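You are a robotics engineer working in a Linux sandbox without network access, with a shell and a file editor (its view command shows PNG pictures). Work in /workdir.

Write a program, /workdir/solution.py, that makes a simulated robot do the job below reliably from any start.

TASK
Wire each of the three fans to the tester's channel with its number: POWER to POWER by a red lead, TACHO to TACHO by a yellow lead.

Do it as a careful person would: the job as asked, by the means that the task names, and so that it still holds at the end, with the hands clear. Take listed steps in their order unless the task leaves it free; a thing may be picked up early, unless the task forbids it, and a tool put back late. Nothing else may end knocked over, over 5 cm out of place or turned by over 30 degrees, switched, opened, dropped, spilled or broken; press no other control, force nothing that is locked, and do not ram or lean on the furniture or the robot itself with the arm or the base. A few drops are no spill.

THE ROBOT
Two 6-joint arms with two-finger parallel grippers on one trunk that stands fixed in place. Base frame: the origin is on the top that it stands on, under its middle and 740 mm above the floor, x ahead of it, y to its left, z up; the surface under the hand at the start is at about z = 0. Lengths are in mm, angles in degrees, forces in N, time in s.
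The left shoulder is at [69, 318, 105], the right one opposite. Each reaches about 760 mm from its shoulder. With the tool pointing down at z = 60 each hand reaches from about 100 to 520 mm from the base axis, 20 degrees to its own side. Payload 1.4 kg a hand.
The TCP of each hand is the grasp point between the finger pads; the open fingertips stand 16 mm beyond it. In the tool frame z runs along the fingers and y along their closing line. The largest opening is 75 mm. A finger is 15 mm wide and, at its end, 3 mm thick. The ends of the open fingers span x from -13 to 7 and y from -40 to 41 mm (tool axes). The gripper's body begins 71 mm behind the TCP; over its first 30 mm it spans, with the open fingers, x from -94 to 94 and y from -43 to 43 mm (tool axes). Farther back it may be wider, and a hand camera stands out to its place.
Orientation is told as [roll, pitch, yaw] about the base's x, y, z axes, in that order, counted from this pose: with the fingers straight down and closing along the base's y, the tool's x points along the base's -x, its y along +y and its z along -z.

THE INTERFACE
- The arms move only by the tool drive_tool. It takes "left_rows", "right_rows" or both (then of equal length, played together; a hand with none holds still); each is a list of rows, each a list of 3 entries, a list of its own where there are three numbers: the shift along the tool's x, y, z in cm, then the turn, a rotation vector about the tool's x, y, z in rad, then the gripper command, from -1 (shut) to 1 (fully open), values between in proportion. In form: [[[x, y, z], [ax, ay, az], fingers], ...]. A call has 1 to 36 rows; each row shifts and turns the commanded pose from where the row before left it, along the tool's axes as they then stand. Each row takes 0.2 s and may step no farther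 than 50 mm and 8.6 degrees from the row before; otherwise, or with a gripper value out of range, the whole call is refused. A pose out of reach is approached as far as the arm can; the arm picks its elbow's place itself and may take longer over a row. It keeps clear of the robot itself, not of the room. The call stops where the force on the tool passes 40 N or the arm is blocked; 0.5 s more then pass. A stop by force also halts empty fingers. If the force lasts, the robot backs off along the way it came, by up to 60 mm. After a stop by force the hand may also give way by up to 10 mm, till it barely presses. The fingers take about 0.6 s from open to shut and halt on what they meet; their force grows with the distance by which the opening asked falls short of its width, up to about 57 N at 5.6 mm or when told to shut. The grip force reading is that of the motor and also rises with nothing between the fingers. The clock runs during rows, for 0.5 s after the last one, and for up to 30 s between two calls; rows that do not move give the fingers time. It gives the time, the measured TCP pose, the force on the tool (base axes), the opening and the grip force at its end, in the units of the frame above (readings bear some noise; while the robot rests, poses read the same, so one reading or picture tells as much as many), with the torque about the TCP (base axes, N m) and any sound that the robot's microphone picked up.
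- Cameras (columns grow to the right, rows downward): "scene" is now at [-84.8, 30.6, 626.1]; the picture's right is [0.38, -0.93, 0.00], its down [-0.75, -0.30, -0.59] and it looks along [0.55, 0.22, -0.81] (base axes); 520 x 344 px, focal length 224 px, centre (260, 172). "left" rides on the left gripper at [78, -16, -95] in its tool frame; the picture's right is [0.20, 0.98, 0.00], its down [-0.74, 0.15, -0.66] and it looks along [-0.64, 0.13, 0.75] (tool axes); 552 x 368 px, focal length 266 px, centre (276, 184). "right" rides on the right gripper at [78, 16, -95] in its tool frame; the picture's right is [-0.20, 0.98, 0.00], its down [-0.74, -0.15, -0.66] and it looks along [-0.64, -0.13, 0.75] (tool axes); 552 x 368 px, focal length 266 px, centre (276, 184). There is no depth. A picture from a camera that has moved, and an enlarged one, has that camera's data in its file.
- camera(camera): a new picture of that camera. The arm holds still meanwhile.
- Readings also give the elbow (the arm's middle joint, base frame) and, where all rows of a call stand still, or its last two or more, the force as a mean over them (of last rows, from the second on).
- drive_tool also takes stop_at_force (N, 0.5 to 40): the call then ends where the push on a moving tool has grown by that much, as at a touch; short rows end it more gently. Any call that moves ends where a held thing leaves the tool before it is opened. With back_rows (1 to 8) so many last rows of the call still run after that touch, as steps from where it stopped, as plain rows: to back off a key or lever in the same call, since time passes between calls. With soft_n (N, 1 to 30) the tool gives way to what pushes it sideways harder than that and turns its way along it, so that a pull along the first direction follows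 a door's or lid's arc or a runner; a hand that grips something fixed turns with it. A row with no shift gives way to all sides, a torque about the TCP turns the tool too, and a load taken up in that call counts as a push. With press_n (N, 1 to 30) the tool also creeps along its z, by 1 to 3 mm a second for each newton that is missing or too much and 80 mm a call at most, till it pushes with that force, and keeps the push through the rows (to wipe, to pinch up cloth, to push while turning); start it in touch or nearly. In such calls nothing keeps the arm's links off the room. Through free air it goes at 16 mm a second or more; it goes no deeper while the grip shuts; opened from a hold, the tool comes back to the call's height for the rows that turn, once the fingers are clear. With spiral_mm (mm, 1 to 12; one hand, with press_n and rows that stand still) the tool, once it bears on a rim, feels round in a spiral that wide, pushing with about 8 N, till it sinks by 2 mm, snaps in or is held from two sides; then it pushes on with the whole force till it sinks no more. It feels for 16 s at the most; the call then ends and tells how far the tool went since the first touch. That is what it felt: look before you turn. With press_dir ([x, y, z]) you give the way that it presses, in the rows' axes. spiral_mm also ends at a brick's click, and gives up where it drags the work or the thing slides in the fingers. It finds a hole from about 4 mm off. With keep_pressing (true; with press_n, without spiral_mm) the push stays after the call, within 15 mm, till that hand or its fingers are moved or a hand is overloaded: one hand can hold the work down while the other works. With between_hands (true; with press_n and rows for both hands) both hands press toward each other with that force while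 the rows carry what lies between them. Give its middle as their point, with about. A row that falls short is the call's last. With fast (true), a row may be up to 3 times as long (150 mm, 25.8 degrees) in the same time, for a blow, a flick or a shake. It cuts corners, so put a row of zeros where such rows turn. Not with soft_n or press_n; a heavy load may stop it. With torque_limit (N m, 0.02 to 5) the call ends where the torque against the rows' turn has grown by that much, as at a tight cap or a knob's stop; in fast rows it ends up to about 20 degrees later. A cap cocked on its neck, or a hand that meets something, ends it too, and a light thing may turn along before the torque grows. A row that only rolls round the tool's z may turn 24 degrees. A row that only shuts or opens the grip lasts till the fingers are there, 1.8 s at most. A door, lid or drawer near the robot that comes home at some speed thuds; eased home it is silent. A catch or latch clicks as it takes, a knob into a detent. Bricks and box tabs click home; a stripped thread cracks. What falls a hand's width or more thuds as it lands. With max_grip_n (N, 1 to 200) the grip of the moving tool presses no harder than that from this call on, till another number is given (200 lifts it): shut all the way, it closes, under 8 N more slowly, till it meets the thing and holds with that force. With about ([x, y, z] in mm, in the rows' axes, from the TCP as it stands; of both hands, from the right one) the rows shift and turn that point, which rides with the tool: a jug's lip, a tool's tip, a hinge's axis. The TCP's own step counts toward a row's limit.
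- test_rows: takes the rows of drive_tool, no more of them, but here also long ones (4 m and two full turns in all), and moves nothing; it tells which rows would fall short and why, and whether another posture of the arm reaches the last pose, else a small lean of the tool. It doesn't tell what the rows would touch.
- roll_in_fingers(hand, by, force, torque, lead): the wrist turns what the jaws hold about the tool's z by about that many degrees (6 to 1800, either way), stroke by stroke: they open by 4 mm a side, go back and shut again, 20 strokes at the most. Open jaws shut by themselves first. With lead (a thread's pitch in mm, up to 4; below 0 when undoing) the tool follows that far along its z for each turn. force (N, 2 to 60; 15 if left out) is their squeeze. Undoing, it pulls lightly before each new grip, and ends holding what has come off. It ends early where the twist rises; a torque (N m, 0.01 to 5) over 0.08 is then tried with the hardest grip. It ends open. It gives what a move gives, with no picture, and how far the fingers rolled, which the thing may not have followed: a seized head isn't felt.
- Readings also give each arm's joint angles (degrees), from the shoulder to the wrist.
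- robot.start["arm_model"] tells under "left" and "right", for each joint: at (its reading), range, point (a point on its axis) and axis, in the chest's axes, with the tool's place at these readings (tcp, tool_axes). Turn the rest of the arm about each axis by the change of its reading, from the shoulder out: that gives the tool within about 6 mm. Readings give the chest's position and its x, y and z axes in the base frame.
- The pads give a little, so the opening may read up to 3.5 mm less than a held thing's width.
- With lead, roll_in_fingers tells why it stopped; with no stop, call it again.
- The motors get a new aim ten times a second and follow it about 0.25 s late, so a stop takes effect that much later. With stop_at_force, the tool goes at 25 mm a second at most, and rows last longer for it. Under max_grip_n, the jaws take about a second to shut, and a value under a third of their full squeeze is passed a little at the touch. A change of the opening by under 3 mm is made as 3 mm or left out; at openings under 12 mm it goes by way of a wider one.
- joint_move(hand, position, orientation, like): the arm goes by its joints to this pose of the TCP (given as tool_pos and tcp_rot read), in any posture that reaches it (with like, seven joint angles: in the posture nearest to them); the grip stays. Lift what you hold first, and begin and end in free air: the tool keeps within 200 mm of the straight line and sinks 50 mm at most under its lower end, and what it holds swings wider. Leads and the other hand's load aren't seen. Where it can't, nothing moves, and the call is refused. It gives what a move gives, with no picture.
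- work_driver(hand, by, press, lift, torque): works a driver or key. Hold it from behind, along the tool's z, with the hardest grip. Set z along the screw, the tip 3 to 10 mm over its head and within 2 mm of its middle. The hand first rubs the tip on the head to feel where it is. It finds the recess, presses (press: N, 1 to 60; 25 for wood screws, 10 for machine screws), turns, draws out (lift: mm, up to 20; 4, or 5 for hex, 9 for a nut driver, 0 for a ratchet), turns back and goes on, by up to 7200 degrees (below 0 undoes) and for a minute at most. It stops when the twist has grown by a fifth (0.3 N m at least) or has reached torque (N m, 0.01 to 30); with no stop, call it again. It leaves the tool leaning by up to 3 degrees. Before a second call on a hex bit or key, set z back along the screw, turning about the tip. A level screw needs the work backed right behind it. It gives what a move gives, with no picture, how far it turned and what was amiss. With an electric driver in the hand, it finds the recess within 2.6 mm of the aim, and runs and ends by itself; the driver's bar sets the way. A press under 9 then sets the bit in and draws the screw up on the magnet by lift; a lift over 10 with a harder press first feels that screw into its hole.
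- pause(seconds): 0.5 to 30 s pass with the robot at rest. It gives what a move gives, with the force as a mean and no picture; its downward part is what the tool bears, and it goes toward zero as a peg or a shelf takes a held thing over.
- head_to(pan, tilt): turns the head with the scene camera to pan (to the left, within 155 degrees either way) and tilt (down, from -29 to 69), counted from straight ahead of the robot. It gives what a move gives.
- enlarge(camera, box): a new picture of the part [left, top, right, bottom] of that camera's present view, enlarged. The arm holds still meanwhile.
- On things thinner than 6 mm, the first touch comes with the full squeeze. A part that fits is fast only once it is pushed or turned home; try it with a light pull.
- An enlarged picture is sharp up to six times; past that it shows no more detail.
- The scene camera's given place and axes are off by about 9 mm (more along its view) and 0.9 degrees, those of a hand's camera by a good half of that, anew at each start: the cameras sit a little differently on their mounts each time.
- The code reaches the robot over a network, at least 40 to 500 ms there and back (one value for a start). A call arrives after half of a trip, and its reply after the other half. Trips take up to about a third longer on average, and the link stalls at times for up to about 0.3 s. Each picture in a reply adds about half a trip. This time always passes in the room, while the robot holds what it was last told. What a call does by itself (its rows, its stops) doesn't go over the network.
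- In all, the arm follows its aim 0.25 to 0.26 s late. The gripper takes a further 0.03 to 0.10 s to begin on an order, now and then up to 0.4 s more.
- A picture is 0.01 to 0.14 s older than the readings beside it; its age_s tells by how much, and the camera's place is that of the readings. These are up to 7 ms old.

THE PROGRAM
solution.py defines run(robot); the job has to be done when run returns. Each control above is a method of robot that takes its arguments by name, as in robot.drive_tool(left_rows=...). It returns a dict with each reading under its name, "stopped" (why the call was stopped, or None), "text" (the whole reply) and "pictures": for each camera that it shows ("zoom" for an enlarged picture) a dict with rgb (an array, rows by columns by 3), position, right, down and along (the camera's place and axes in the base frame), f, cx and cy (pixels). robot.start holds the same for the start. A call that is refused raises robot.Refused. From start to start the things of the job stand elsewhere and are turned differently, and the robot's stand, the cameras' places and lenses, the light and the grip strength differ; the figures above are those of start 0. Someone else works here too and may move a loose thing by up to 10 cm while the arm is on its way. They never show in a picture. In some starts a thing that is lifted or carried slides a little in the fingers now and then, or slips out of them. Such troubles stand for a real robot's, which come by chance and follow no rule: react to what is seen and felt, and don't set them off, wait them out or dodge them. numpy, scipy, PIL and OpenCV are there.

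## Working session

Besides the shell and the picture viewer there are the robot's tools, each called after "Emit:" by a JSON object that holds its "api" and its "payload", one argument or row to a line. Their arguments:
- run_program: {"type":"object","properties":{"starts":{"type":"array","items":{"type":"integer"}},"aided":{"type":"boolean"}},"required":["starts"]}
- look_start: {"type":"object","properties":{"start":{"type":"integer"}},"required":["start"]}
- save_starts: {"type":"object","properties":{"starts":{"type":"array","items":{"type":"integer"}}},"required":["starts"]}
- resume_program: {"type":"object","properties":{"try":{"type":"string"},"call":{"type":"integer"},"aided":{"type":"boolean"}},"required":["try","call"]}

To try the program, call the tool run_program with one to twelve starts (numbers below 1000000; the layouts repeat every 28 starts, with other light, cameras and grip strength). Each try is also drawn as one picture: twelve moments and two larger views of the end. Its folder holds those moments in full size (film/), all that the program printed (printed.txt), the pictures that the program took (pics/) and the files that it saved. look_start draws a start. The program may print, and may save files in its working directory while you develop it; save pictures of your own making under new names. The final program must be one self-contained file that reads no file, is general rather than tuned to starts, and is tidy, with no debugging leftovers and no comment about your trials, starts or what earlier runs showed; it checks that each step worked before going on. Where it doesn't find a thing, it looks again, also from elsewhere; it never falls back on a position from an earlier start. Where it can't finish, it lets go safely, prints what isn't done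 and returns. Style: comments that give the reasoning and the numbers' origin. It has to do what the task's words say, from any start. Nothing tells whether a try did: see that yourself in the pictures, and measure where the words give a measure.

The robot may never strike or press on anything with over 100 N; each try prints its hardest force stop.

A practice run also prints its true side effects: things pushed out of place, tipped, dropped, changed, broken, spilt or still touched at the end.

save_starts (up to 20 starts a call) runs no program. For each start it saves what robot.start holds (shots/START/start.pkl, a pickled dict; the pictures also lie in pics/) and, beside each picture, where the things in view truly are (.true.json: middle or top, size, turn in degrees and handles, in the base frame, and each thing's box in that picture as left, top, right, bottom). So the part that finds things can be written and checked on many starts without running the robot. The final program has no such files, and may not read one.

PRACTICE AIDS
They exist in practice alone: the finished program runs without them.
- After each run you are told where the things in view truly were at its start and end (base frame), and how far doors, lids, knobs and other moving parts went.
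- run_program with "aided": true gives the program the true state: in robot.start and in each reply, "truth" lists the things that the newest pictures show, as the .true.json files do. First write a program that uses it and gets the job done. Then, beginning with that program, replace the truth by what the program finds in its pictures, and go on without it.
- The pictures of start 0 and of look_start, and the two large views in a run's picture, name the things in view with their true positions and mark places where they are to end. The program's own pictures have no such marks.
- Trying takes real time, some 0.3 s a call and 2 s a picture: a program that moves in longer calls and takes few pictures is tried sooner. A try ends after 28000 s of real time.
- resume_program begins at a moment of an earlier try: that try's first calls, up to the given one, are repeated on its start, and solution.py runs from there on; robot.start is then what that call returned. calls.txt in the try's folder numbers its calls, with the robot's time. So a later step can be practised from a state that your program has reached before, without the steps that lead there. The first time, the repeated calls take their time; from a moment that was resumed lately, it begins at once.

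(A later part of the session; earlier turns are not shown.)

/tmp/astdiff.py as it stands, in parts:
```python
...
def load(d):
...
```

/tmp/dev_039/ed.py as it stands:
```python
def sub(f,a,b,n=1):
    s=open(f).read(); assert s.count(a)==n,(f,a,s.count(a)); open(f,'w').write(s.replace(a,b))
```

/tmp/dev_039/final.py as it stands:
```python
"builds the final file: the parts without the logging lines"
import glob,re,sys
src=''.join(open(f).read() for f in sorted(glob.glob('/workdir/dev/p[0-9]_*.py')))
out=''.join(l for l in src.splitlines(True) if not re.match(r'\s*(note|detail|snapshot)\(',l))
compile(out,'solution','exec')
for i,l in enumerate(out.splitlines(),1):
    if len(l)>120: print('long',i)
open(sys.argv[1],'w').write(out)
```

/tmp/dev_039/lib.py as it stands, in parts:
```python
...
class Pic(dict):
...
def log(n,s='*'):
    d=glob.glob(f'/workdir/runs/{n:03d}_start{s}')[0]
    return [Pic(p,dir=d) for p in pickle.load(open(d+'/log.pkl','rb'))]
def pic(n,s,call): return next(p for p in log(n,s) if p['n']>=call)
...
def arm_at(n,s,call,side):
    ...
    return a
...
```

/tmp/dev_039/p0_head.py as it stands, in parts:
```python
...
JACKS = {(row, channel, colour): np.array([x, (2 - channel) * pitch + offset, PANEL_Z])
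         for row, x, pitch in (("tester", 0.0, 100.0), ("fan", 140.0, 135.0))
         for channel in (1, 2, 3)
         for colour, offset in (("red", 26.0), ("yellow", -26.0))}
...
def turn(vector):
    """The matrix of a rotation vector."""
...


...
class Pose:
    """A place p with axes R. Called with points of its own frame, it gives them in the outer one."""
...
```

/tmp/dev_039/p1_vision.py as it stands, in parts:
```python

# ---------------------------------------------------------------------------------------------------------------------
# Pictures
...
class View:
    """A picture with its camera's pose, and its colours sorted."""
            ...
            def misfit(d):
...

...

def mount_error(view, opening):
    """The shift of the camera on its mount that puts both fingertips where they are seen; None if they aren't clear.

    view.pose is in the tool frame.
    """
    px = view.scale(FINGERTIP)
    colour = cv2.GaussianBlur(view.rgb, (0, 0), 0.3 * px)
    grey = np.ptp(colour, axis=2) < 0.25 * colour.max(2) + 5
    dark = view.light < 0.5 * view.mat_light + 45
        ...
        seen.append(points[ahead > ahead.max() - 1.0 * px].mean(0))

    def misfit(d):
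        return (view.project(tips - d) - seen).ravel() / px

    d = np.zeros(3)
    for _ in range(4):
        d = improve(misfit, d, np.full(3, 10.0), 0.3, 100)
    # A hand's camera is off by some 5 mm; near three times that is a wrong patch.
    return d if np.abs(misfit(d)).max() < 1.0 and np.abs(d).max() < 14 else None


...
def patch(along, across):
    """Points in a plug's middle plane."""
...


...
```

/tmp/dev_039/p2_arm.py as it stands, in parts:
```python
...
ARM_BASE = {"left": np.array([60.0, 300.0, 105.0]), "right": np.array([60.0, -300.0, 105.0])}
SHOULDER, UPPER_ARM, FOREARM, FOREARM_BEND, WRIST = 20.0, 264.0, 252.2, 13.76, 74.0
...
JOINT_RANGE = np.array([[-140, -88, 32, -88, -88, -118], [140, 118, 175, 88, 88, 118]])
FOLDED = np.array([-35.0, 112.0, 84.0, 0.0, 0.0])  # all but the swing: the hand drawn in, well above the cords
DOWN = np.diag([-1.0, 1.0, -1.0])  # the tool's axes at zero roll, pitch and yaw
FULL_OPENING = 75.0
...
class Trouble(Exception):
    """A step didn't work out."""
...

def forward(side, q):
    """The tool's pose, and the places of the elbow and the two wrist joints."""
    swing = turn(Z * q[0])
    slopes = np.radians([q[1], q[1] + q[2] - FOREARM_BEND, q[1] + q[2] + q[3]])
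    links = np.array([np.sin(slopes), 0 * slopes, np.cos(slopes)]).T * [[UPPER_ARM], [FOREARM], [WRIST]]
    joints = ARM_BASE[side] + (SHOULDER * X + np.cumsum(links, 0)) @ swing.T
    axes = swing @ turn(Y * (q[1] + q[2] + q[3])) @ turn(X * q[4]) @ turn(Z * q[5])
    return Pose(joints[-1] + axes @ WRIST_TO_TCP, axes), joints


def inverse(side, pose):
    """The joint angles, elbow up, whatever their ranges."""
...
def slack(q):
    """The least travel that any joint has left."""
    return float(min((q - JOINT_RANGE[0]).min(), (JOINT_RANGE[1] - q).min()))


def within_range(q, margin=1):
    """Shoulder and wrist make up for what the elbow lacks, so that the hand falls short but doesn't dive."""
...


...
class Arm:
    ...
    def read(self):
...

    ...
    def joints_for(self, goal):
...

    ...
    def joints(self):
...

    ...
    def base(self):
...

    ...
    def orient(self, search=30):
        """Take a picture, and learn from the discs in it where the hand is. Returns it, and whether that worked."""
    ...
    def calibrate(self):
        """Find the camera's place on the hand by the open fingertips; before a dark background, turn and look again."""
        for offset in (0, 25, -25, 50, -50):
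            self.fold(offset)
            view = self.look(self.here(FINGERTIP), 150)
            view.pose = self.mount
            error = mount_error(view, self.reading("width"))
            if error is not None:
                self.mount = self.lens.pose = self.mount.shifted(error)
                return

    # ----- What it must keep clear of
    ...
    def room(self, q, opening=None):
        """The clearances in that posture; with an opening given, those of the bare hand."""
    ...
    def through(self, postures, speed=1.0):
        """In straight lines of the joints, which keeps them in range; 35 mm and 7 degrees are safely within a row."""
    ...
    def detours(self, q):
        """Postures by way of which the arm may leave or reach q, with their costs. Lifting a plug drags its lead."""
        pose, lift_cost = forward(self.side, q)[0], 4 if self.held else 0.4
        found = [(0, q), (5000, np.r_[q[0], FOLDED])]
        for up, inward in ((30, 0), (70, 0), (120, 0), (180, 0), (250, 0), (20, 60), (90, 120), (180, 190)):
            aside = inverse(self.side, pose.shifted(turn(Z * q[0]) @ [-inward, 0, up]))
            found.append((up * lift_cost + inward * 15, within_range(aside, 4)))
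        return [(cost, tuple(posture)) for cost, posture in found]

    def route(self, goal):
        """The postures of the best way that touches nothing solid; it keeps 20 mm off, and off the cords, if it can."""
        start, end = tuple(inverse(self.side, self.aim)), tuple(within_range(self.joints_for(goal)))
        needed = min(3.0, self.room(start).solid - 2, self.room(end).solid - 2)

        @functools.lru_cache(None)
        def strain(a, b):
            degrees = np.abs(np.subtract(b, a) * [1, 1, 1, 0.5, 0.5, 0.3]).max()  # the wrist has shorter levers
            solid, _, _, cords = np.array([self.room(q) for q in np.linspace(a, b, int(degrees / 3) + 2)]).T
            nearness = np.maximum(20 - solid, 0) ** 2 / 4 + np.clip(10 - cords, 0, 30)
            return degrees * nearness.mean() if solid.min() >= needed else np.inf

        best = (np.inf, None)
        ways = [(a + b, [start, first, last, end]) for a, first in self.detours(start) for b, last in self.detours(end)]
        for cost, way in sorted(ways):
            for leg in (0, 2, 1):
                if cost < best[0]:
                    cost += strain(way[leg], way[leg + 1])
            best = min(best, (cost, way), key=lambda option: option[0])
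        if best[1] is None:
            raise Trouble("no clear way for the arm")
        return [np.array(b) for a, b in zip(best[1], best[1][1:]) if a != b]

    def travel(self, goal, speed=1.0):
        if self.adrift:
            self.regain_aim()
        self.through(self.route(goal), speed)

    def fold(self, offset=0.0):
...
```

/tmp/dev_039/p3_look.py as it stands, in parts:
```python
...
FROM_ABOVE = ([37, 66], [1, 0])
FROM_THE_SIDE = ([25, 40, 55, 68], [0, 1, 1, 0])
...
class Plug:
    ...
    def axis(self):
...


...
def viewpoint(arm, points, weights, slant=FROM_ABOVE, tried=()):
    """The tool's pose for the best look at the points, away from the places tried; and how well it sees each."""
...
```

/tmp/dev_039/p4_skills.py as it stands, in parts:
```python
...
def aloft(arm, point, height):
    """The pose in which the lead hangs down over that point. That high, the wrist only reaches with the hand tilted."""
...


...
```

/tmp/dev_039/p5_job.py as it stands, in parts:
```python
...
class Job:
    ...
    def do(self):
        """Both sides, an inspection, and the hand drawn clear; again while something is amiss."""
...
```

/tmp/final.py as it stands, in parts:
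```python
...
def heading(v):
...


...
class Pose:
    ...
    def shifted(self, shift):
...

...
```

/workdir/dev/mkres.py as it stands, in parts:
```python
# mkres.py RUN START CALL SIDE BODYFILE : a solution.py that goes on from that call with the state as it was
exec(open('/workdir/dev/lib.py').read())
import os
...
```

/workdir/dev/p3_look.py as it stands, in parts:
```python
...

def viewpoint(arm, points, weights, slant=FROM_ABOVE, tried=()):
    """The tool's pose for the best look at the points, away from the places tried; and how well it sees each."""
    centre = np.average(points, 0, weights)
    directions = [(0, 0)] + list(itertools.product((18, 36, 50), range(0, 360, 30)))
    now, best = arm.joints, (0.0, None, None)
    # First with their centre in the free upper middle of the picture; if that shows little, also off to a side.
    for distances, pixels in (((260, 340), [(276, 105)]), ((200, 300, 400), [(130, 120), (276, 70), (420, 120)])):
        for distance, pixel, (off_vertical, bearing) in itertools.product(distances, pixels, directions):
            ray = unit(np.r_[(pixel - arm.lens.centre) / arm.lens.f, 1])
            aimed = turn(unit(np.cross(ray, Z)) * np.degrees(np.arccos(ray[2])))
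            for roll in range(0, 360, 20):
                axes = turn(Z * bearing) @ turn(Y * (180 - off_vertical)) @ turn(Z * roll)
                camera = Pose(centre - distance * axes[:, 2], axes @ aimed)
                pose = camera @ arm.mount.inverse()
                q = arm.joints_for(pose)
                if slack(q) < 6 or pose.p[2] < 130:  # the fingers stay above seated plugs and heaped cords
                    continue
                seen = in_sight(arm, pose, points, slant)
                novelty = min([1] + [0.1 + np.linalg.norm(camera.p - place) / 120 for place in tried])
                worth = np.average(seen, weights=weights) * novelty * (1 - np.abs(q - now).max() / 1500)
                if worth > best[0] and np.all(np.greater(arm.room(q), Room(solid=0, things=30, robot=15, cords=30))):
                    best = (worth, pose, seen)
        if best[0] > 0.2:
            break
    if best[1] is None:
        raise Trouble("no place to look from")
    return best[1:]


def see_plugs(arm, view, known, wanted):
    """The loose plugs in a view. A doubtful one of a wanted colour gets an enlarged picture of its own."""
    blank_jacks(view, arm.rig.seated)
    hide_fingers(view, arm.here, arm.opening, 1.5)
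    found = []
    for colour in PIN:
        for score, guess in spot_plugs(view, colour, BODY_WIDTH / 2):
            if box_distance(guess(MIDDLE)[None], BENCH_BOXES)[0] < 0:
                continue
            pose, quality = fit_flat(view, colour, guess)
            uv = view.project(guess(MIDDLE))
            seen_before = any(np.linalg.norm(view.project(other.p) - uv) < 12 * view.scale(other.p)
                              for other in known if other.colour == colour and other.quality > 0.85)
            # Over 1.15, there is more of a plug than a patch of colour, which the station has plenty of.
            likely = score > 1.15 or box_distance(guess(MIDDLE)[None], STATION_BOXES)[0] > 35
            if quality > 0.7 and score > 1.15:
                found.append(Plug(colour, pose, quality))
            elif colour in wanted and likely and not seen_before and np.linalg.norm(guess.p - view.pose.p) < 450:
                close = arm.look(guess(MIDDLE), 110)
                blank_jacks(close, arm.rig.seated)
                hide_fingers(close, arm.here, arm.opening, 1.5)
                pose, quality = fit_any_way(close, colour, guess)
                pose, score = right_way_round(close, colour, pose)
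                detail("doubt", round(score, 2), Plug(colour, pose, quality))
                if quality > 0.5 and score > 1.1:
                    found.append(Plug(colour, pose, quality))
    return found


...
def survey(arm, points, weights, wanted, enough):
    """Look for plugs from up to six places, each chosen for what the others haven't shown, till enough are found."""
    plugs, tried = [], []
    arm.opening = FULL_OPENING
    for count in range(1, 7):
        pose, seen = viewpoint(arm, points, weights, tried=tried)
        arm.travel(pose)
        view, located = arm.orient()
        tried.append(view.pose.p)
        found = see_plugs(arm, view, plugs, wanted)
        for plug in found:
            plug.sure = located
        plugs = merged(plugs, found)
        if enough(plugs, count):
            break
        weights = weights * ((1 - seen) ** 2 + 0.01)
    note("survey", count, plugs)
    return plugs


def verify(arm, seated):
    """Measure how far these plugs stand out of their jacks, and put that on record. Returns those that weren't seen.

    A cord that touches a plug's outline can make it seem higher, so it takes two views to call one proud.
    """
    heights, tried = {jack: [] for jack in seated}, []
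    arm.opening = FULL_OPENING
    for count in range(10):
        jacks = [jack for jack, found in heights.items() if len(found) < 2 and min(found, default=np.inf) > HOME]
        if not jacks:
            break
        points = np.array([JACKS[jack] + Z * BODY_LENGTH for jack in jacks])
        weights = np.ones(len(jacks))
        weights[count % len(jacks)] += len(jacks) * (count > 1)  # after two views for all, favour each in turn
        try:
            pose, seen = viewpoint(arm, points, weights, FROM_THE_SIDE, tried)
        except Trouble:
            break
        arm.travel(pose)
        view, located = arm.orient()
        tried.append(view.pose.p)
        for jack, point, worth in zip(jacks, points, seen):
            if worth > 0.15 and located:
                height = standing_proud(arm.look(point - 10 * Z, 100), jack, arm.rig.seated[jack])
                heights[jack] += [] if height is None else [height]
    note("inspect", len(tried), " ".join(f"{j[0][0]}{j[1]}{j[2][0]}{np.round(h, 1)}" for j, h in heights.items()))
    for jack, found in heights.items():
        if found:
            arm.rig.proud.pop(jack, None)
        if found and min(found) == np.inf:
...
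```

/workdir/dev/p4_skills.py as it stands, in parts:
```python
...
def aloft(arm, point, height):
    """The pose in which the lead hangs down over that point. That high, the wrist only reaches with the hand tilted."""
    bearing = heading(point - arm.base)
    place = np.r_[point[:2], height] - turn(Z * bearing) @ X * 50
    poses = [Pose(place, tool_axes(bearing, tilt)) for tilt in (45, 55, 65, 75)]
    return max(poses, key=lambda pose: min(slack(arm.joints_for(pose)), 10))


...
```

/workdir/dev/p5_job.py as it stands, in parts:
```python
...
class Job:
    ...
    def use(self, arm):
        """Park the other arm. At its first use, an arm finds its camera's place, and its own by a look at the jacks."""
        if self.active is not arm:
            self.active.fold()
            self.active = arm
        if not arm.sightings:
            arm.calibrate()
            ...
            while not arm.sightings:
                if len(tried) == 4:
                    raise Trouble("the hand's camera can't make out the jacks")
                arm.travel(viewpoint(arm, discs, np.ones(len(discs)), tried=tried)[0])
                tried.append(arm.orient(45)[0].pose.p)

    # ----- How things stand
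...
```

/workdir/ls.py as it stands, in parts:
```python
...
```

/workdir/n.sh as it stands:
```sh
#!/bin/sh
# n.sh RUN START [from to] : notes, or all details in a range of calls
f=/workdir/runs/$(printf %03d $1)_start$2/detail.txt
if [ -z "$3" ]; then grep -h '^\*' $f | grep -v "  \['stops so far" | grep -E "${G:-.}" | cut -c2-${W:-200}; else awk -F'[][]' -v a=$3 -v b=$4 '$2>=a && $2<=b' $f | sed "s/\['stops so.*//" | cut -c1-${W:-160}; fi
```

View /workdir/view/a.png

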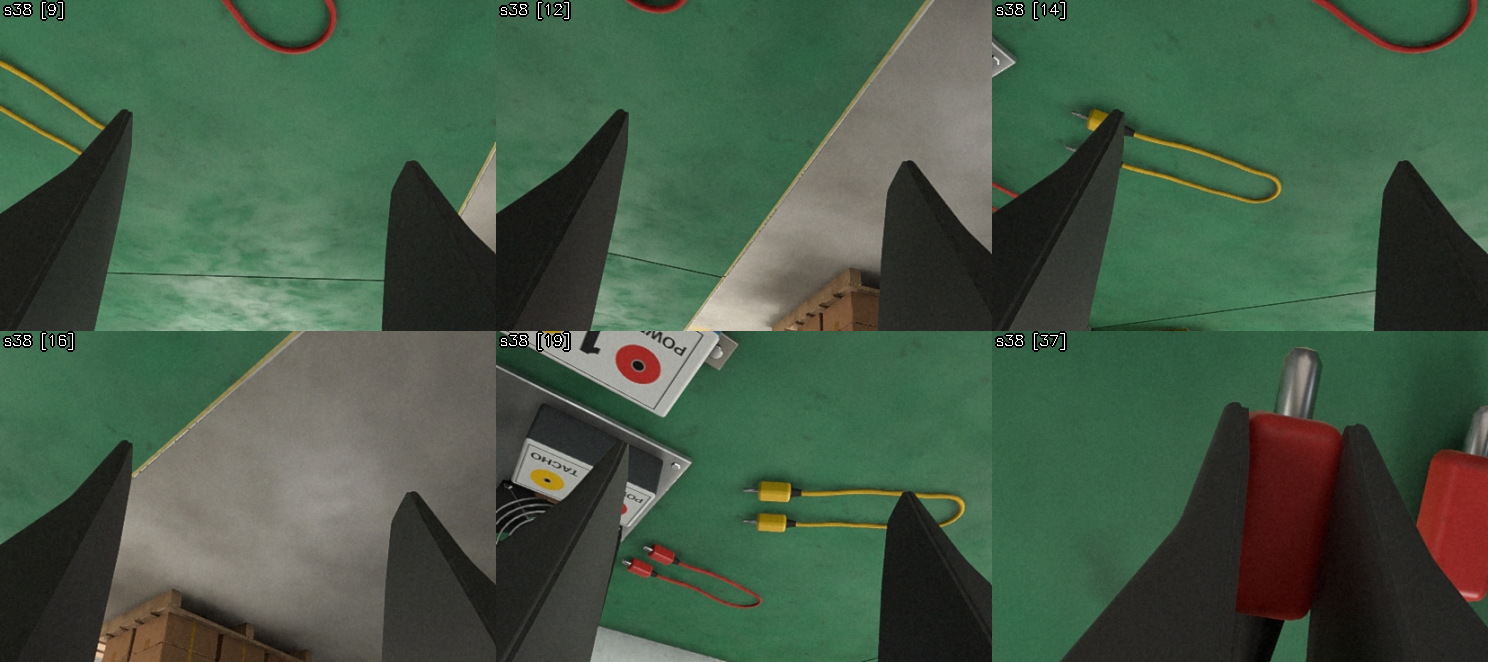

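```bash
cd /workdir; cat > /tmp/t1.py <<'EOF'
exec(open('/workdir/dev/lib.py').read())
import inspect
src=open('/workdir/dev/p1_vision.py').read()
a=src.index('def mount_error'); b=src.index('# ------',a)
s=src[a:b].replace("return d if np.abs(misfit(d)).max() < 1.0 and np.abs(d).max() < 14 else None","return d,misfit(d),seen").replace('def mount_error','def me2')
exec(s)
L=log(39,38)
for p in L:
    if p['n'] in (9,12,14,16,19):
        v=View(p,Pose(*p['mount'])); r=me2(v,p['r']['left_width'])
        print(p['n'],r and (r[0].round(1),r[1].round(2),np.round(r[2])), p['mount'][0].round(1))
# all runs: accepted mount shifts
res=[]
for d in sorted(glob.glob('/workdir/runs/03[5-9]_start*')):
    try: L=[Pic(p) for p in pickle.load(open(d+'/log.pkl','rb'))]
    except Exception as e: continue
    for side in ('left','right'):
        P=[p for p in L if p['cam']==side and 'mount' in p]
        if not P: continue
        m0=P[0]['mount'][0]; n=sum(np.allclose(p['mount'][0],m0) for p in P); m1=P[-1]['mount'][0]
        res.append((d[-11:],side,n if n<9 else 'never',(m1-m0).round(1)))
for r in res: print(*r)
EOF
python3 /tmp/t1.py
```

```text
9 (array([-15.8,  -4. ,   8.1]), array([ 0.07, -0.29, -0.08,  0.32]), array([[141., 124.],
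       [457., 180.]])) [ 78.2 -16.5 -94.9]
12 (array([-15.8,  -4. ,   8.1]), array([ 0.06, -0.27, -0.08,  0.3 ]), array([[141., 124.],
       [457., 180.]])) [ 78.2 -16.5 -94.9]
14 (array([-15.7,  -4. ,   7.9]), array([ 0.09, -0.42, -0.11,  0.46]), array([[141., 125.],
       [457., 179.]])) [ 78.2 -16.5 -94.9]
16 (array([-15.8,  -4. ,   8.2]), array([ 0.08, -0.33, -0.09,  0.37]), array([[141., 125.],
       [457., 180.]])) [ 78.2 -16.5 -94.9]
19 (array([-26.6,   4.3,  20.8]), array([-0.52,  2.93,  0.58, -3.25]), array([[ 88.,  86.],
       [458., 179.]])) [ 78.2 -16.5 -94.9]
/036_start4 left 1 [-3.6 -0.8 -0.7]
/036_start9 right 1 [-0.1 -3.6  5. ]
/037_start4 left 1 [-3.5 -0.8 -0.8]
/037_start7 right 1 [ 1.2 -2.8 -0.8]
038_start32 left 1 [-0.2  0.3 -0.5]
038_start33 right 1 [-9.2 -0.5 -0.8]
038_start36 right 1 [ 5.3  2.7 -3. ]
038_start37 right 1 [ 2.8  4.2 -2.7]
038_start40 left 1 [-7.3  1.5  2. ]
038_start40 right 1 [ 3.7 -0.5  8.8]
038_start42 left 1 [-6.6  4.5  2.9]
038_start42 right 1 [ 5.6  0.2 -2.2]
038_start44 right 1 [ 0.5 -0.1  6.5]
038_start45 right 1 [ 5.3  4.8 -8.6]
038_start46 left 1 [-5.1  4.2 -2.2]
038_start46 right 1 [-2.3 -2.4  0. ]
038_start49 left 1 [ 2.3 -4.4 -1.4]
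038_start49 right 1 [ 1.4 -3.8  4.8]
038_start53 left 1 [0.  6.2 3.2]
038_start53 right 1 [-5.6 -1.4  4.2]
038_start54 left 1 [-3.8  0.7  4.7]
038_start54 right 1 [-4.8  1.2  1.8]
039_start28 left 1 [-12.8   2.2   4.7]
039_start28 right 1 [ 2.6 -2.7  0.6]
039_start29 left 1 [ 2.7 -2.   0.9]
039_start29 right 1 [-4.2 -6.2 -0.6]
039_start30 left 1 [-2.5 -1.8  2.8]
039_start30 right 1 [-4.3 -2.1  0.7]
039_start31 left 1 [-1.   1.2  1. ]
039_start31 right 1 [-4.7  2.1  8.3]
039_start34 right 1 [-0.4 -0.8  2. ]
039_start35 right 1 [ 2.8  0.5 -5.8]
039_start38 left never [0. 0. 0.]
039_start38 right 1 [0.6 2.  3.4]
039_start39 left 1 [-2.6  1.4  2.9]
039_start39 right 1 [6.6 3.6 0.6]
039_start41 left 1 [2.3 4.2 6.1]
039_start41 right 1 [-5.2  2.   2.6]
039_start43 right 1 [-3.1  5.9 -0.8]
039_start47 right 1 [-4.3  0.5  4.6]
039_start74 left 1 [-2.9  2.6 -6.3]
039_start74 right 1 [-2.8 -1.8  2.4]
```

```bash
cd /workdir; W=220 ./n.sh 39 29 495 521 | grep -v EXC | cut -c1-170; cat > /tmp/t2.py <<'EOF'
exec(open('/workdir/dev/lib.py').read())
a=arm_at(39,29,530,'right'); a.opening=0; a.held=None
L=log(39,29); p=[p for p in L if p['n']>=530][0]
print(p['r']['right_joint angles'], a.joints.round(1), a.errors.round(1), a.base.round())
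print(a.room(a.joints))
jack=('fan',3,'yellow')
for dist,h in ((310,370),(290,220)):
    pt=(JACKS[jack]+turn(Z*-140)@X*dist)*[1,1,0]+7*Z
    g=aloft(a,pt,h); q=a.joints_for(g); print(g.p.round(),q.round(),within_range(q).round(),a.room(within_range(q)))
for c,q in a.detours(a.joints): print(c,np.round(q),np.round(a.room(np.array(q))), min(a.room(x).solid for x in np.linspace(a.joints,q,20)).round())
EOF
python3 /tmp/t2.py; python3 ls.py 39 29:530 1 1.5
```

```text
[495] drive l t877.5 [-16. -74.  99.] yaw -0 tilt 24 F[0.5, -0.1, 1.5] w13.0   
[496] hold [-3.7  0.4 30.2] 24 0.91
[497] orient True
[498] drive l t879.6 [-16. -74.  86.] yaw -1 tilt 24 F[0.3, -0.3, 1.1] w13.0   
[499] orient True
[500] drive l t881.0 [-15. -75.  82.] yaw -0 tilt 24 F[1.5, -3.5, 1.6] w13.0   
[501] orient True
[502] drive l t882.4 [-16. -75.  81.] yaw -0 tilt 24 F[0.1, -1.3, 1.6] w13.0   
[503] orient True
[503] set in [-0.  -0.1 -0.4]
[504] drive l t886.7 [-17. -74.  71.] yaw -0 tilt 25 F[-3.5, 3.1, 0.1] w13.0 {'press_n': 25, 'spiral_mm': 4} stopped in row 10 (left hand): it sank and bears again, or is
[505] orient True
*[505] insert ('tester', 3, 'red') yaw 0 tip [-0.  -0.1 -0.4] 0.2 0 -> [ 0.1 -0.2 -9.6] True
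[506] drive l t887.9 [-16. -74.  71.] yaw -0 tilt 25 F[-0.5, -0.8, -0.2] w25.9   
[507] drive l t891.3 [-61. -74. 138.] yaw -0 tilt 25 F[0.9, 0.6, -0.3] w25.9   
*[508] tow right [38, 6]
[509] joint l t893.1 [-61. -74. 140.] yaw -0 tilt 25 F[1.0, -2.6, 1.6] w25.9 {'hand': 'left', 'position': [219.08281449446784, 120.5603652808695, 142.35323257419427], 'or
[510] drive l t896.9 [-145.   -1.  192.] yaw -53 tilt 18 F[0.8, 0.3, -1.2] w25.9   
[511] drive l t903.9 [-178.  227.  192.] yaw 74 tilt 18 F[0.6, 0.3, 0.4] w25.9   
[512] drive r t905.2 [ -98. -569.  193.] yaw -32 tilt 19 F[-0.5, 0.4, 0.2] w75.0   
[514] drive r t913.3 [-21. -81. 242.] yaw -20 tilt -2 F[-0.3, -2.7, -1.9] w75.0   
[515] drive r t914.1 [-21. -81. 242.] yaw -20 tilt -2 F[-1.3, -1.7, -1.2] w75.0   
[516] orient True
[517] drive r t920.3 [ 187. -286.   45.] yaw -79 tilt -20 F[1.9, 0.7, 0.5] w40.0   
[519] drive r t922.2 [ 180. -287.   29.] yaw -79 tilt -20 F[3.3, 0.6, 0.1] w30.0   
[521] drive r t923.5 [ 181. -286.   29.] yaw -79 tilt -20 F[1.3, 0.6, 1.9] w30.0   
[53.0, -47.2, 0.0, 86.3, 76.2, 96.5, 2.9] [ 56.2 -47.1  86.2  76.4   9.3   4.3] [0.6 0.2 0.  0.2 1.6 0.6 0.  0.  0. ] [-227. -489.  105.]
Room(solid=np.float64(93.4410055528364), things=np.float64(240.3818347117716), robot=np.float64(93.4410055528364), cords=np.float64(311.8947198777014))
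[-133. -395.  370.] [ 45. -48.  87.  76.  -2.  -1.] [ 45. -48.  87.  76.  -2.  -1.] Room(solid=np.float64(92.86424976804679), things=np.float64(238.5287203399298), robot=np.float64(92.86424976804679), cords=np.float64(312.37491328532684))
[-118. -382.  220.] [ 45. -52. 118.  68.  -2.  -1.] [ 45. -52. 118.  68.  -2.  -1.] Room(solid=np.float64(35.08436909809717), things=np.float64(219.65866309793424), robot=np.float64(35.08436909809717), cords=np.float64(231.19210402134723))
0 [ 56. -47.  86.  76.   9.   4.] [ 93. 240.  93. 312.] 93.0
5000 [ 56. -35. 112.  84.   0.   0.] [ 23. 223.  23. 218.] 23.0
12.0 [ 56. -41.  74.  82.   9.   4.] [ 92. 261.  92. 331.] 92.0
28.0 [ 56. -30.  54.  84.   9.   4.] [ 93. 290.  93. 369.] 93.0
48.0 [ 56. -20.  36.  84.   9.   4.] [ 93. 308.  93. 405.] 93.0
72.0 [ 56. -19.  36.  84.   9.   4.] [ 93. 309.  93. 399.] 93.0
100.0 [ 56. -19.  36.  84.   9.   4.] [ 93. 311.  93. 394.] 93.0
908.0 [-124.  -17.   77.   84.   -9. -114.] [161. 313. 161. 338.] 90.0
1836.0 [-124.    7.   36.   84.   -9. -114.] [161. 322. 161. 439.] 93.0
2922.0 [-124.   11.   36.   84.   -9. -114.] [161. 319. 161. 452.] 93.0
1
```

View /workdir/runs/039_start29/film.png

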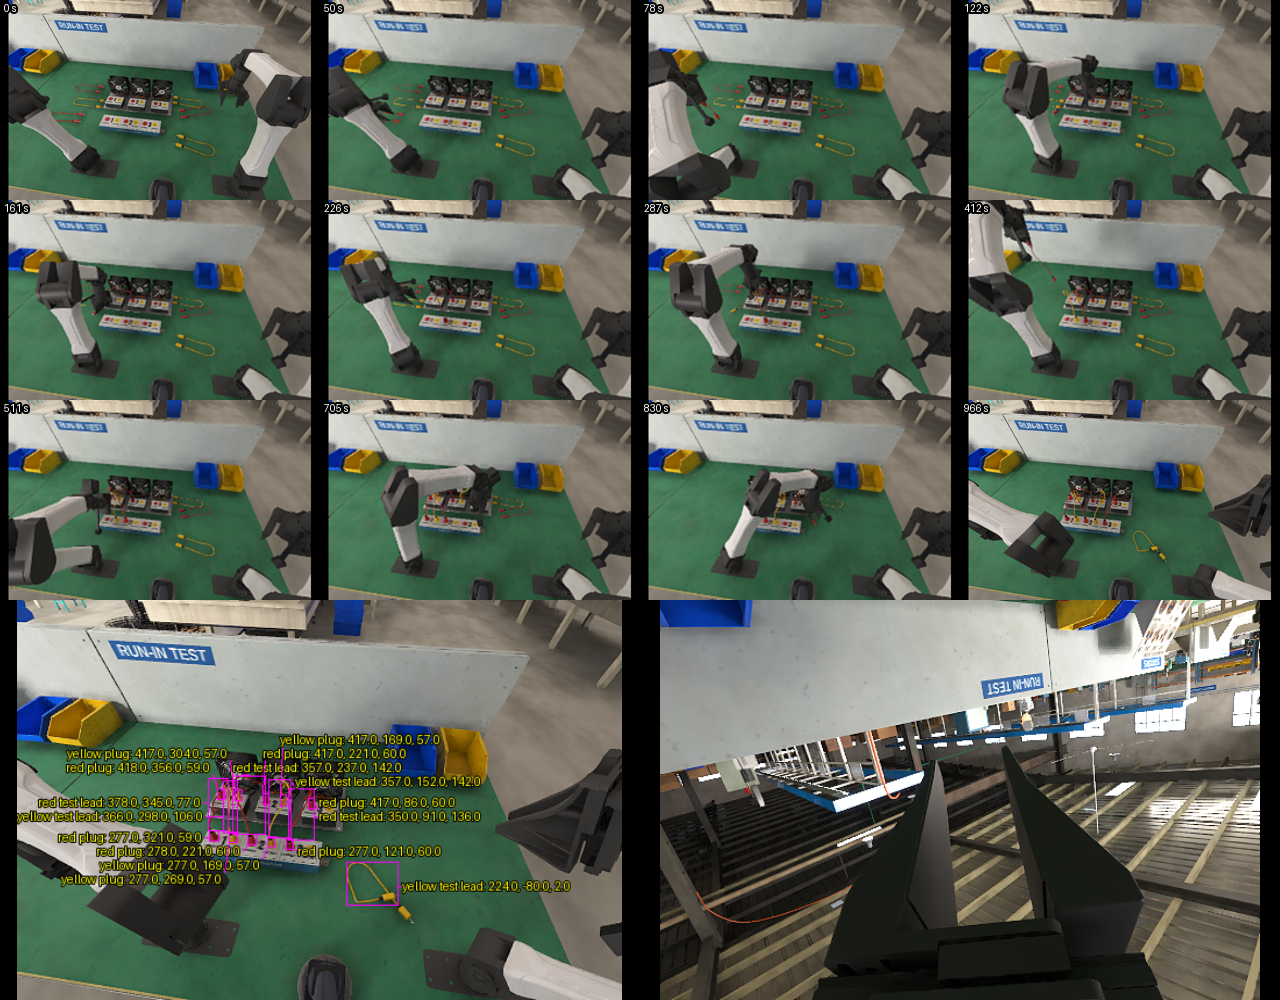

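```bash
cd /workdir; for s in 31 41 43; do echo "== $s"; W=190 ./n.sh 39 $s | grep -v "EXC" | grep -B4 -A1 TROUBLE; done
```

```text
== 31
[17] drive r t47.2 [-131.  297.  331.] yaw -149 tilt -63 F[-3.7, 3.2, 4.8] w74.9   ["right hand out of reach, approached as far as the arm can=row 27 (row 27: the arm would meet the robot's
[17] TROUBLE outside the arm was stopped on its way
[23] survey 2 [y(-4,-286,8)@83q100, y(-51,-279,9)@84q100, r(143,-280,6)@76q100, r(96,-268,7)@75q100, y(233,-259,9)@100q100, y(186,-268,8)@99q98]
--
[567] cord [329. 304.   2.] yaw -78 tilt/lean [39. 10.] 2.3
[567] draw out to [-37. 338.   7.] 135 5
[583] survey 2 [r(-58,309,8)@105q83, r(-85,363,6)@108q98]
[585] grasp r(-59,311,9)@105q85 yaw -67 tilt/lean [-30.  -9.]
[587] TROUBLE the red plug isn't where it was seen
[593] survey 1 [r(-84,362,7)@108q97]
--
[604] draw out to [-37. 338.   7.] 135 65
[623] push y 140.0 p0 64 tilt -5 [ 3.  3. -0.] [ 26. -10.  -6.] -> [-3. -0. 34.] 14
[635] insert ('fan', 1, 'red') yaw 0 tip [ 1.2 -0.1 -2.8] 0.5 0 -> [  1.3  -0.2 -11.2] True
[646] survey 2 [r(-4,332,7)@115q79]
[648] TROUBLE the red plug isn't where it was seen
[654] survey 1 [r(0,319,7)@108q87]
== 41
[549] cord [ 198. -323.    2.] yaw 55 tilt/lean [10.  0.] 3.1
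[549] draw out to [ -52. -322.    7.] -140 17
[568] survey 1 [y(83,-137,7)@78q93, y(33,-220,8)@-132q100]
[570] grasp y(34,-221,10)@-133q98 yaw 47 tilt/lean [-9. -2.]
[578] TROUBLE missed the yellow plug
[587] survey 1 [y(81,-139,7)@72q100, y(26,-217,9)@-130q71]
[589] grasp y(28,-218,10)@-130q66 yaw 39 tilt/lean [-10.   3.]
[597] TROUBLE missed the yellow plug
[607] survey 1 [y(81,-140,7)@70q100]
[607] tow left [15, 14]
[618] cord [  52. -201.    2.] yaw -140 tilt/lean [-20.   0.] 13.2
[618] TROUBLE missed the yellow cord
[631] survey 1 [y(41,-180,7)@108q100]
== 43
[514] push y -140.0 p0 82 tilt -10 [1. 2. 0.] [ 2. -4. -0.] -> [-3.  0. 28.] 31
[528] insert ('tester', 3, 'red') yaw 0 tip [ 0.3 -0.1 -0.7] 0.3 0 -> [ 0.5 -0.1 -9.7] True
[531] tow right [999, 29]
[543] cord [ 102. -271.    2.] yaw -162 tilt/lean [-20.  10.] 0.0
[543] TROUBLE missed the yellow cord
[548] survey 1 [y(178,-248,9)@47q100, y(155,-242,9)@32q100]
```

```bash
cd /workdir; W=260 ./n.sh 39 31 10 23; grep -h "^\*\[17\]" runs/039_start31/detail.txt | head -1 | cut -c100-700;  python3 ls.py 39 31:584,586,647 41:569,571,588,590,610,613 43:535,537,539 4 0.7
```

```text
[10] drive r t21.9 [  4. -41. 186.] yaw -122 tilt -40 F[-0.3, -0.2, -0.7] w74.9   
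[11] orient True
[12] drive r t26.2 [ 66. 173. 216.] yaw -70 tilt -37 F[-0.9, 0.0, -0.3] w74.9   
[13] orient True
[14] drive r t34.5 [ 60. 197. 120.] yaw 81 tilt -13 F[-3.9, -6.6, -3.1] w74.9   
[15] drive r t39.7 [ 75. 293. 140.] yaw 153 tilt -42 F[0.1, 0.7, 0.2] w74.9   
[16] orient True
*[17] drive r t47.2 [-131.  297.  331.] yaw -149 tilt -63 F[-3.7, 3.2, 4.8] w74.9   ["right hand out of reach, approached as far as the arm can=row 27 (row 27: the arm would meet the robot's body; short by 12.0 mm and 2.0 degrees)"]
*[17] TROUBLE outside the arm was stopped on its way
*[17] EXC 
[18] joint r t48.1 [-130.  297.  333.] yaw -150 tilt -64 F[-3.0, 1.5, 3.7] w74.9 {'hand': 'right', 'position': [128.1534885218299, -1.538254746249109, 333.86925028409576], 'orientation': [-6.080981014955771, 61.389628698086284, -160.7859837374475], 'like': [11
[19] drive r t55.6 [ 114. -165.  215.] yaw 94 tilt -42 F[-1.6, 0.3, -0.7] w74.9   
[20] orient True
[21] drive r t64.0 [  54. -219.  122.] yaw -75 tilt -13 F[-2.8, 5.7, -2.1] w74.9   
[22] drive r t68.0 [  58. -268.  141.] yaw -108 tilt -31 F[-0.3, 1.2, -0.3] w74.9   
[23] orient False
*[23] survey 2 [y(-4,-286,8)@83q100, y(-51,-279,9)@84q100, r(143,-280,6)@76q100, r(96,-268,7)@75q100, y(233,-259,9)@100q100, y(186,-268,8)@99q98]
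t of reach, approached as far as the arm can=row 27 (row 27: the arm would meet the robot's body; short by 12.0 mm and 2.0 degrees)"]
12
```

View /workdir/view/a.png

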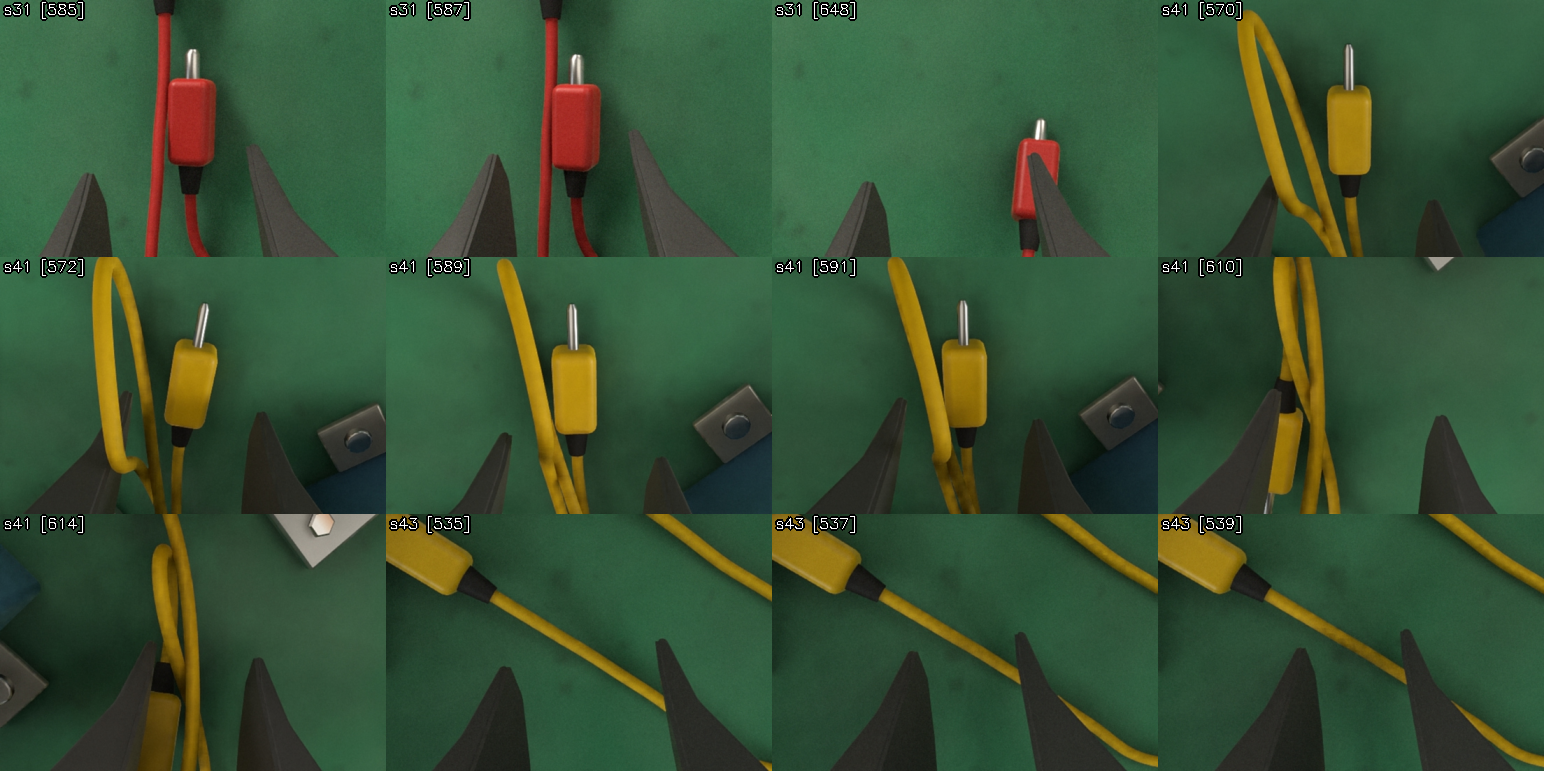

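```bash
cd /workdir/dev; PYTHONPATH=. python3 - <<'EOF'
from ed import sub
# calibration
sub('p1_vision.py','''    # A hand's camera is off by some 5 mm; near three times that is a wrong patch.
    return d if np.abs(misfit(d)).max() < 1.0 and np.abs(d).max() < 14 else None''','''    return d if np.abs(misfit(d)).max() < 1.0 else None''')
sub('p2_arm.py','''        """Find the camera's place on the hand by the open fingertips; before a dark background, turn and look again."""
        for offset in (0, 25, -25, 50, -50):''','''        """Find the camera's place on the hand by the open fingertips; before a dark background, turn and look again.

        It is off by some 5 mm. Over twice that may be a wrong patch, so it has to show before another background too.
        """
        self.opening, earlier = FULL_OPENING, []
        for offset in (0, 25, -25, 50, -50):''')
sub('p2_arm.py','''            if error is not None:
                self.mount = self.lens.pose = self.mount.shifted(error)
                return
''','''            if error is None:
                continue
            if np.abs(error).max() < 10 or any(np.linalg.norm(error - other) < 1.5 for other in earlier):
                self.mount = self.lens.pose = self.mount.shifted(error)
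                return
            earlier.append(error)
        raise Trouble("the hand's camera can't make out the fingertips")
''')
# singularity
sub('p2_arm.py','''FOLDED = np''','''LEAST_REACH = 50  # a wrist right over the swing's axis leaves the swing undefined, and behind it the arm would flip
FOLDED = np''')
sub('p2_arm.py','''def forward(side, q):
    """The tool's pose, and the places of the elbow and the two wrist joints."""
    swing = turn(Z * q[0])
    slopes = np.radians([q[1], q[1] + q[2] - FOREARM_BEND, q[1] + q[2] + q[3]])
    links = np.array([np.sin(slopes), 0 * slopes, np.cos(slopes)]).T * [[UPPER_ARM], [FOREARM], [WRIST]]
    joints = ARM_BASE[side] + (SHOULDER * X + np.cumsum(links, 0)) @ swing.T
''','''def link_slopes(q):
    return np.radians([q[1], q[1] + q[2] - FOREARM_BEND, q[1] + q[2] + q[3]])


def reach(q):
    """How far the wrist is ahead of the swing's axis."""
    return SHOULDER + np.sin(link_slopes(q)) @ [UPPER_ARM, FOREARM, WRIST]


def forward(side, q):
    """The tool's pose, and the places of the elbow and the two wrist joints."""
    swing, slopes = turn(Z * q[0]), link_slopes(q)
    links = np.array([np.sin(slopes), 0 * slopes, np.cos(slopes)]).T * [[UPPER_ARM], [FOREARM], [WRIST]]
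    joints = ARM_BASE[side] + (SHOULDER * X + np.cumsum(links, 0)) @ swing.T
''')
sub('p2_arm.py','''    """The least travel that any joint has left."""
    return float(min((q - JOINT_RANGE[0]).min(), (JOINT_RANGE[1] - q).min()))''','''    """The least travel that any joint has left; a degree at the shoulder moves the wrist by up to 7 mm."""
    return float(min((q - JOINT_RANGE[0]).min(), (JOINT_RANGE[1] - q).min(), (reach(q) - LEAST_REACH) / 7))''')
sub('p2_arm.py','''            aside = inverse(self.side, pose.shifted(turn(Z * q[0]) @ [-inward, 0, up]))
            found.append((up * lift_cost + inward * 15, within_range(aside, 4)))
''','''            aside = inverse(self.side, pose.shifted(turn(Z * q[0]) @ [-inward, 0, up]))
            if min(reach(q) - inward, reach(within_range(aside, 4))) > LEAST_REACH:
                found.append((up * lift_cost + inward * 15, within_range(aside, 4)))
''')
sub('p4_skills.py','''    bearing = heading(point - arm.base)
    place = np.r_[point[:2], height] - turn(Z * bearing) @ X * 50
''','''    bearing, distance = heading(point - arm.base), np.linalg.norm((point - arm.base)[:2])
    # The cord arches out by some 50 mm before it hangs. The wrist is up to 150 mm behind, and has to keep its reach.
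    place = np.r_[arm.base[:2], height] + turn(Z * bearing) @ X * max(distance - 50, 160 + LEAST_REACH)
''')
# route fallback
sub('p2_arm.py','''    def route(self, goal):
        """The postures of the best way that touches nothing solid; it keeps 20 mm off, and off the cords, if it can."""
        start, end = tuple(inverse(self.side, self.aim)), tuple(within_range(self.joints_for(goal)))
        needed = min(3.0, self.room(start).solid - 2, self.room(end).solid - 2)
''','''    def route(self, goal, leeway):
        """The postures of the best way that touches nothing solid; it keeps 20 mm off, and off the cords, if it can."""
        start, end = tuple(inverse(self.side, self.aim)), tuple(within_range(self.joints_for(goal)))
        needed = min(3.0, self.room(start).solid - 2, self.room(end).solid - 2) - leeway
''')
sub('p2_arm.py','''        self.through(self.route(goal), speed)
''','''        try:
            way = self.route(goal, 0)
        except Trouble:  # hemmed in: use up the margins of the spheres and boxes, slowly
            way, speed = self.route(goal, 8), 0.25
        self.through(way, speed)
''')
# looking
sub('p3_look.py','''def viewpoint(arm, points, weights, slant=FROM_ABOVE, tried=()):''','''def viewpoint(arm, points, weights, slant, tried):''')
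sub('p3_look.py','''def see_plugs(''','''def go_and_look(arm, points, weights, tried, slant=FROM_ABOVE, search=30):
    """Look from a new place; from the next best, if the arm doesn't get there. Returns as orient and viewpoint do."""
    arm.opening = FULL_OPENING
    for _ in range(3):
        pose, seen = viewpoint(arm, points, weights, slant, tried)
        tried.append((pose @ arm.mount).p)
        with contextlib.suppress(Trouble):
            arm.travel(pose)
            return *arm.orient(search), seen
    raise Trouble("can't get to a place to look from")


def see_plugs(''')
sub('p3_look.py','''    plugs, tried = [], []
    arm.opening = FULL_OPENING
    for count in range(1, 7):
        pose, seen = viewpoint(arm, points, weights, tried=tried)
        arm.travel(pose)
        view, located = arm.orient()
        tried.append(view.pose.p)
''','''    plugs, tried = [], []
    for count in range(1, 7):
        view, located, seen = go_and_look(arm, points, weights, tried)
''')
sub('p3_look.py','''    heights, tried = {jack: [] for jack in seated}, []
    arm.opening = FULL_OPENING
''','''    heights, tried = {jack: [] for jack in seated}, []
''')
sub('p3_look.py','''            pose, seen = viewpoint(arm, points, weights, FROM_THE_SIDE, tried)
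        except Trouble:
            break
        arm.travel(pose)
        view, located = arm.orient()
        tried.append(view.pose.p)
''','''            _, located, seen = go_and_look(arm, points, weights, tried, FROM_THE_SIDE)
        except Trouble:
            break
''')
sub('p5_job.py','''                if len(tried) == 4:
                    raise Trouble("the hand's camera can't make out the jacks")
                arm.travel(viewpoint(arm, discs, np.ones(len(discs)), tried=tried)[0])
                tried.append(arm.orient(45)[0].pose.p)
''','''                if len(tried) >= 4:
                    raise Trouble("the hand's camera can't make out the jacks")
                go_and_look(arm, discs, np.ones(len(discs)), tried, search=45)
''')
EOF
python3 final.py /tmp/final.py; python3 names.py /tmp/final.py; python3 --version
cat > /tmp/t3.py <<'EOF'
exec(open('/workdir/dev/lib.py').read())
rng=np.random.default_rng(0); rows=[]
for d in sorted(glob.glob('/workdir/runs/03[89]_start*')):
    L=[Pic(p) for p in pickle.load(open(d+'/log.pkl','rb'))]
    for side in ('left','right'):
        P=[p for p in L if p['cam']==side and 'mount' in p]
        if not P: continue
        p=P[0]; m=Pose(*p['mount']); w=p['r'][side+'_width']
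        e=mount_error(View(p,m),w)
        if e is None: print(d,side,'none'); continue
        true=m.p+e
        for k in range(12):
            off=m.R@(rng.normal(size=3)*[7,7,12])
            g=Pose(true+off,m.R); r=mount_error(View(p,g),w)
            rows.append((np.linalg.norm(off@m.R[:,:2]),abs(off@m.R[:,2]),np.inf if r is None else np.linalg.norm(g.p+r-true)))
rows=np.array(rows)
for a,b in ((0,5),(5,10),(10,14),(14,18),(18,40)):
    r=rows[(rows[:,0]>=a)&(rows[:,0]<b)]; print(a,b,len(r),'none',np.isinf(r[:,2]).sum(),'wrong',((r[:,2]>1)&np.isfinite(r[:,2])).sum(), np.round(np.sort(r[np.isfinite(r[:,2]),2])[-3:],1))
EOF
python3 /tmp/t3.py
```

```text
undefined set()
unused ['run']
Python 3.13.15
0 5 109 none 3 wrong 4 [1.3 1.5 1.6]
5 10 195 none 10 wrong 3 [1.3 1.3 1.5]
10 14 94 none 8 wrong 2 [0.4 1.5 1.5]
14 18 44 none 13 wrong 1 [0.2 0.3 1.3]
18 40 14 none 8 wrong 2 [0.2 2.5 4.5]
```

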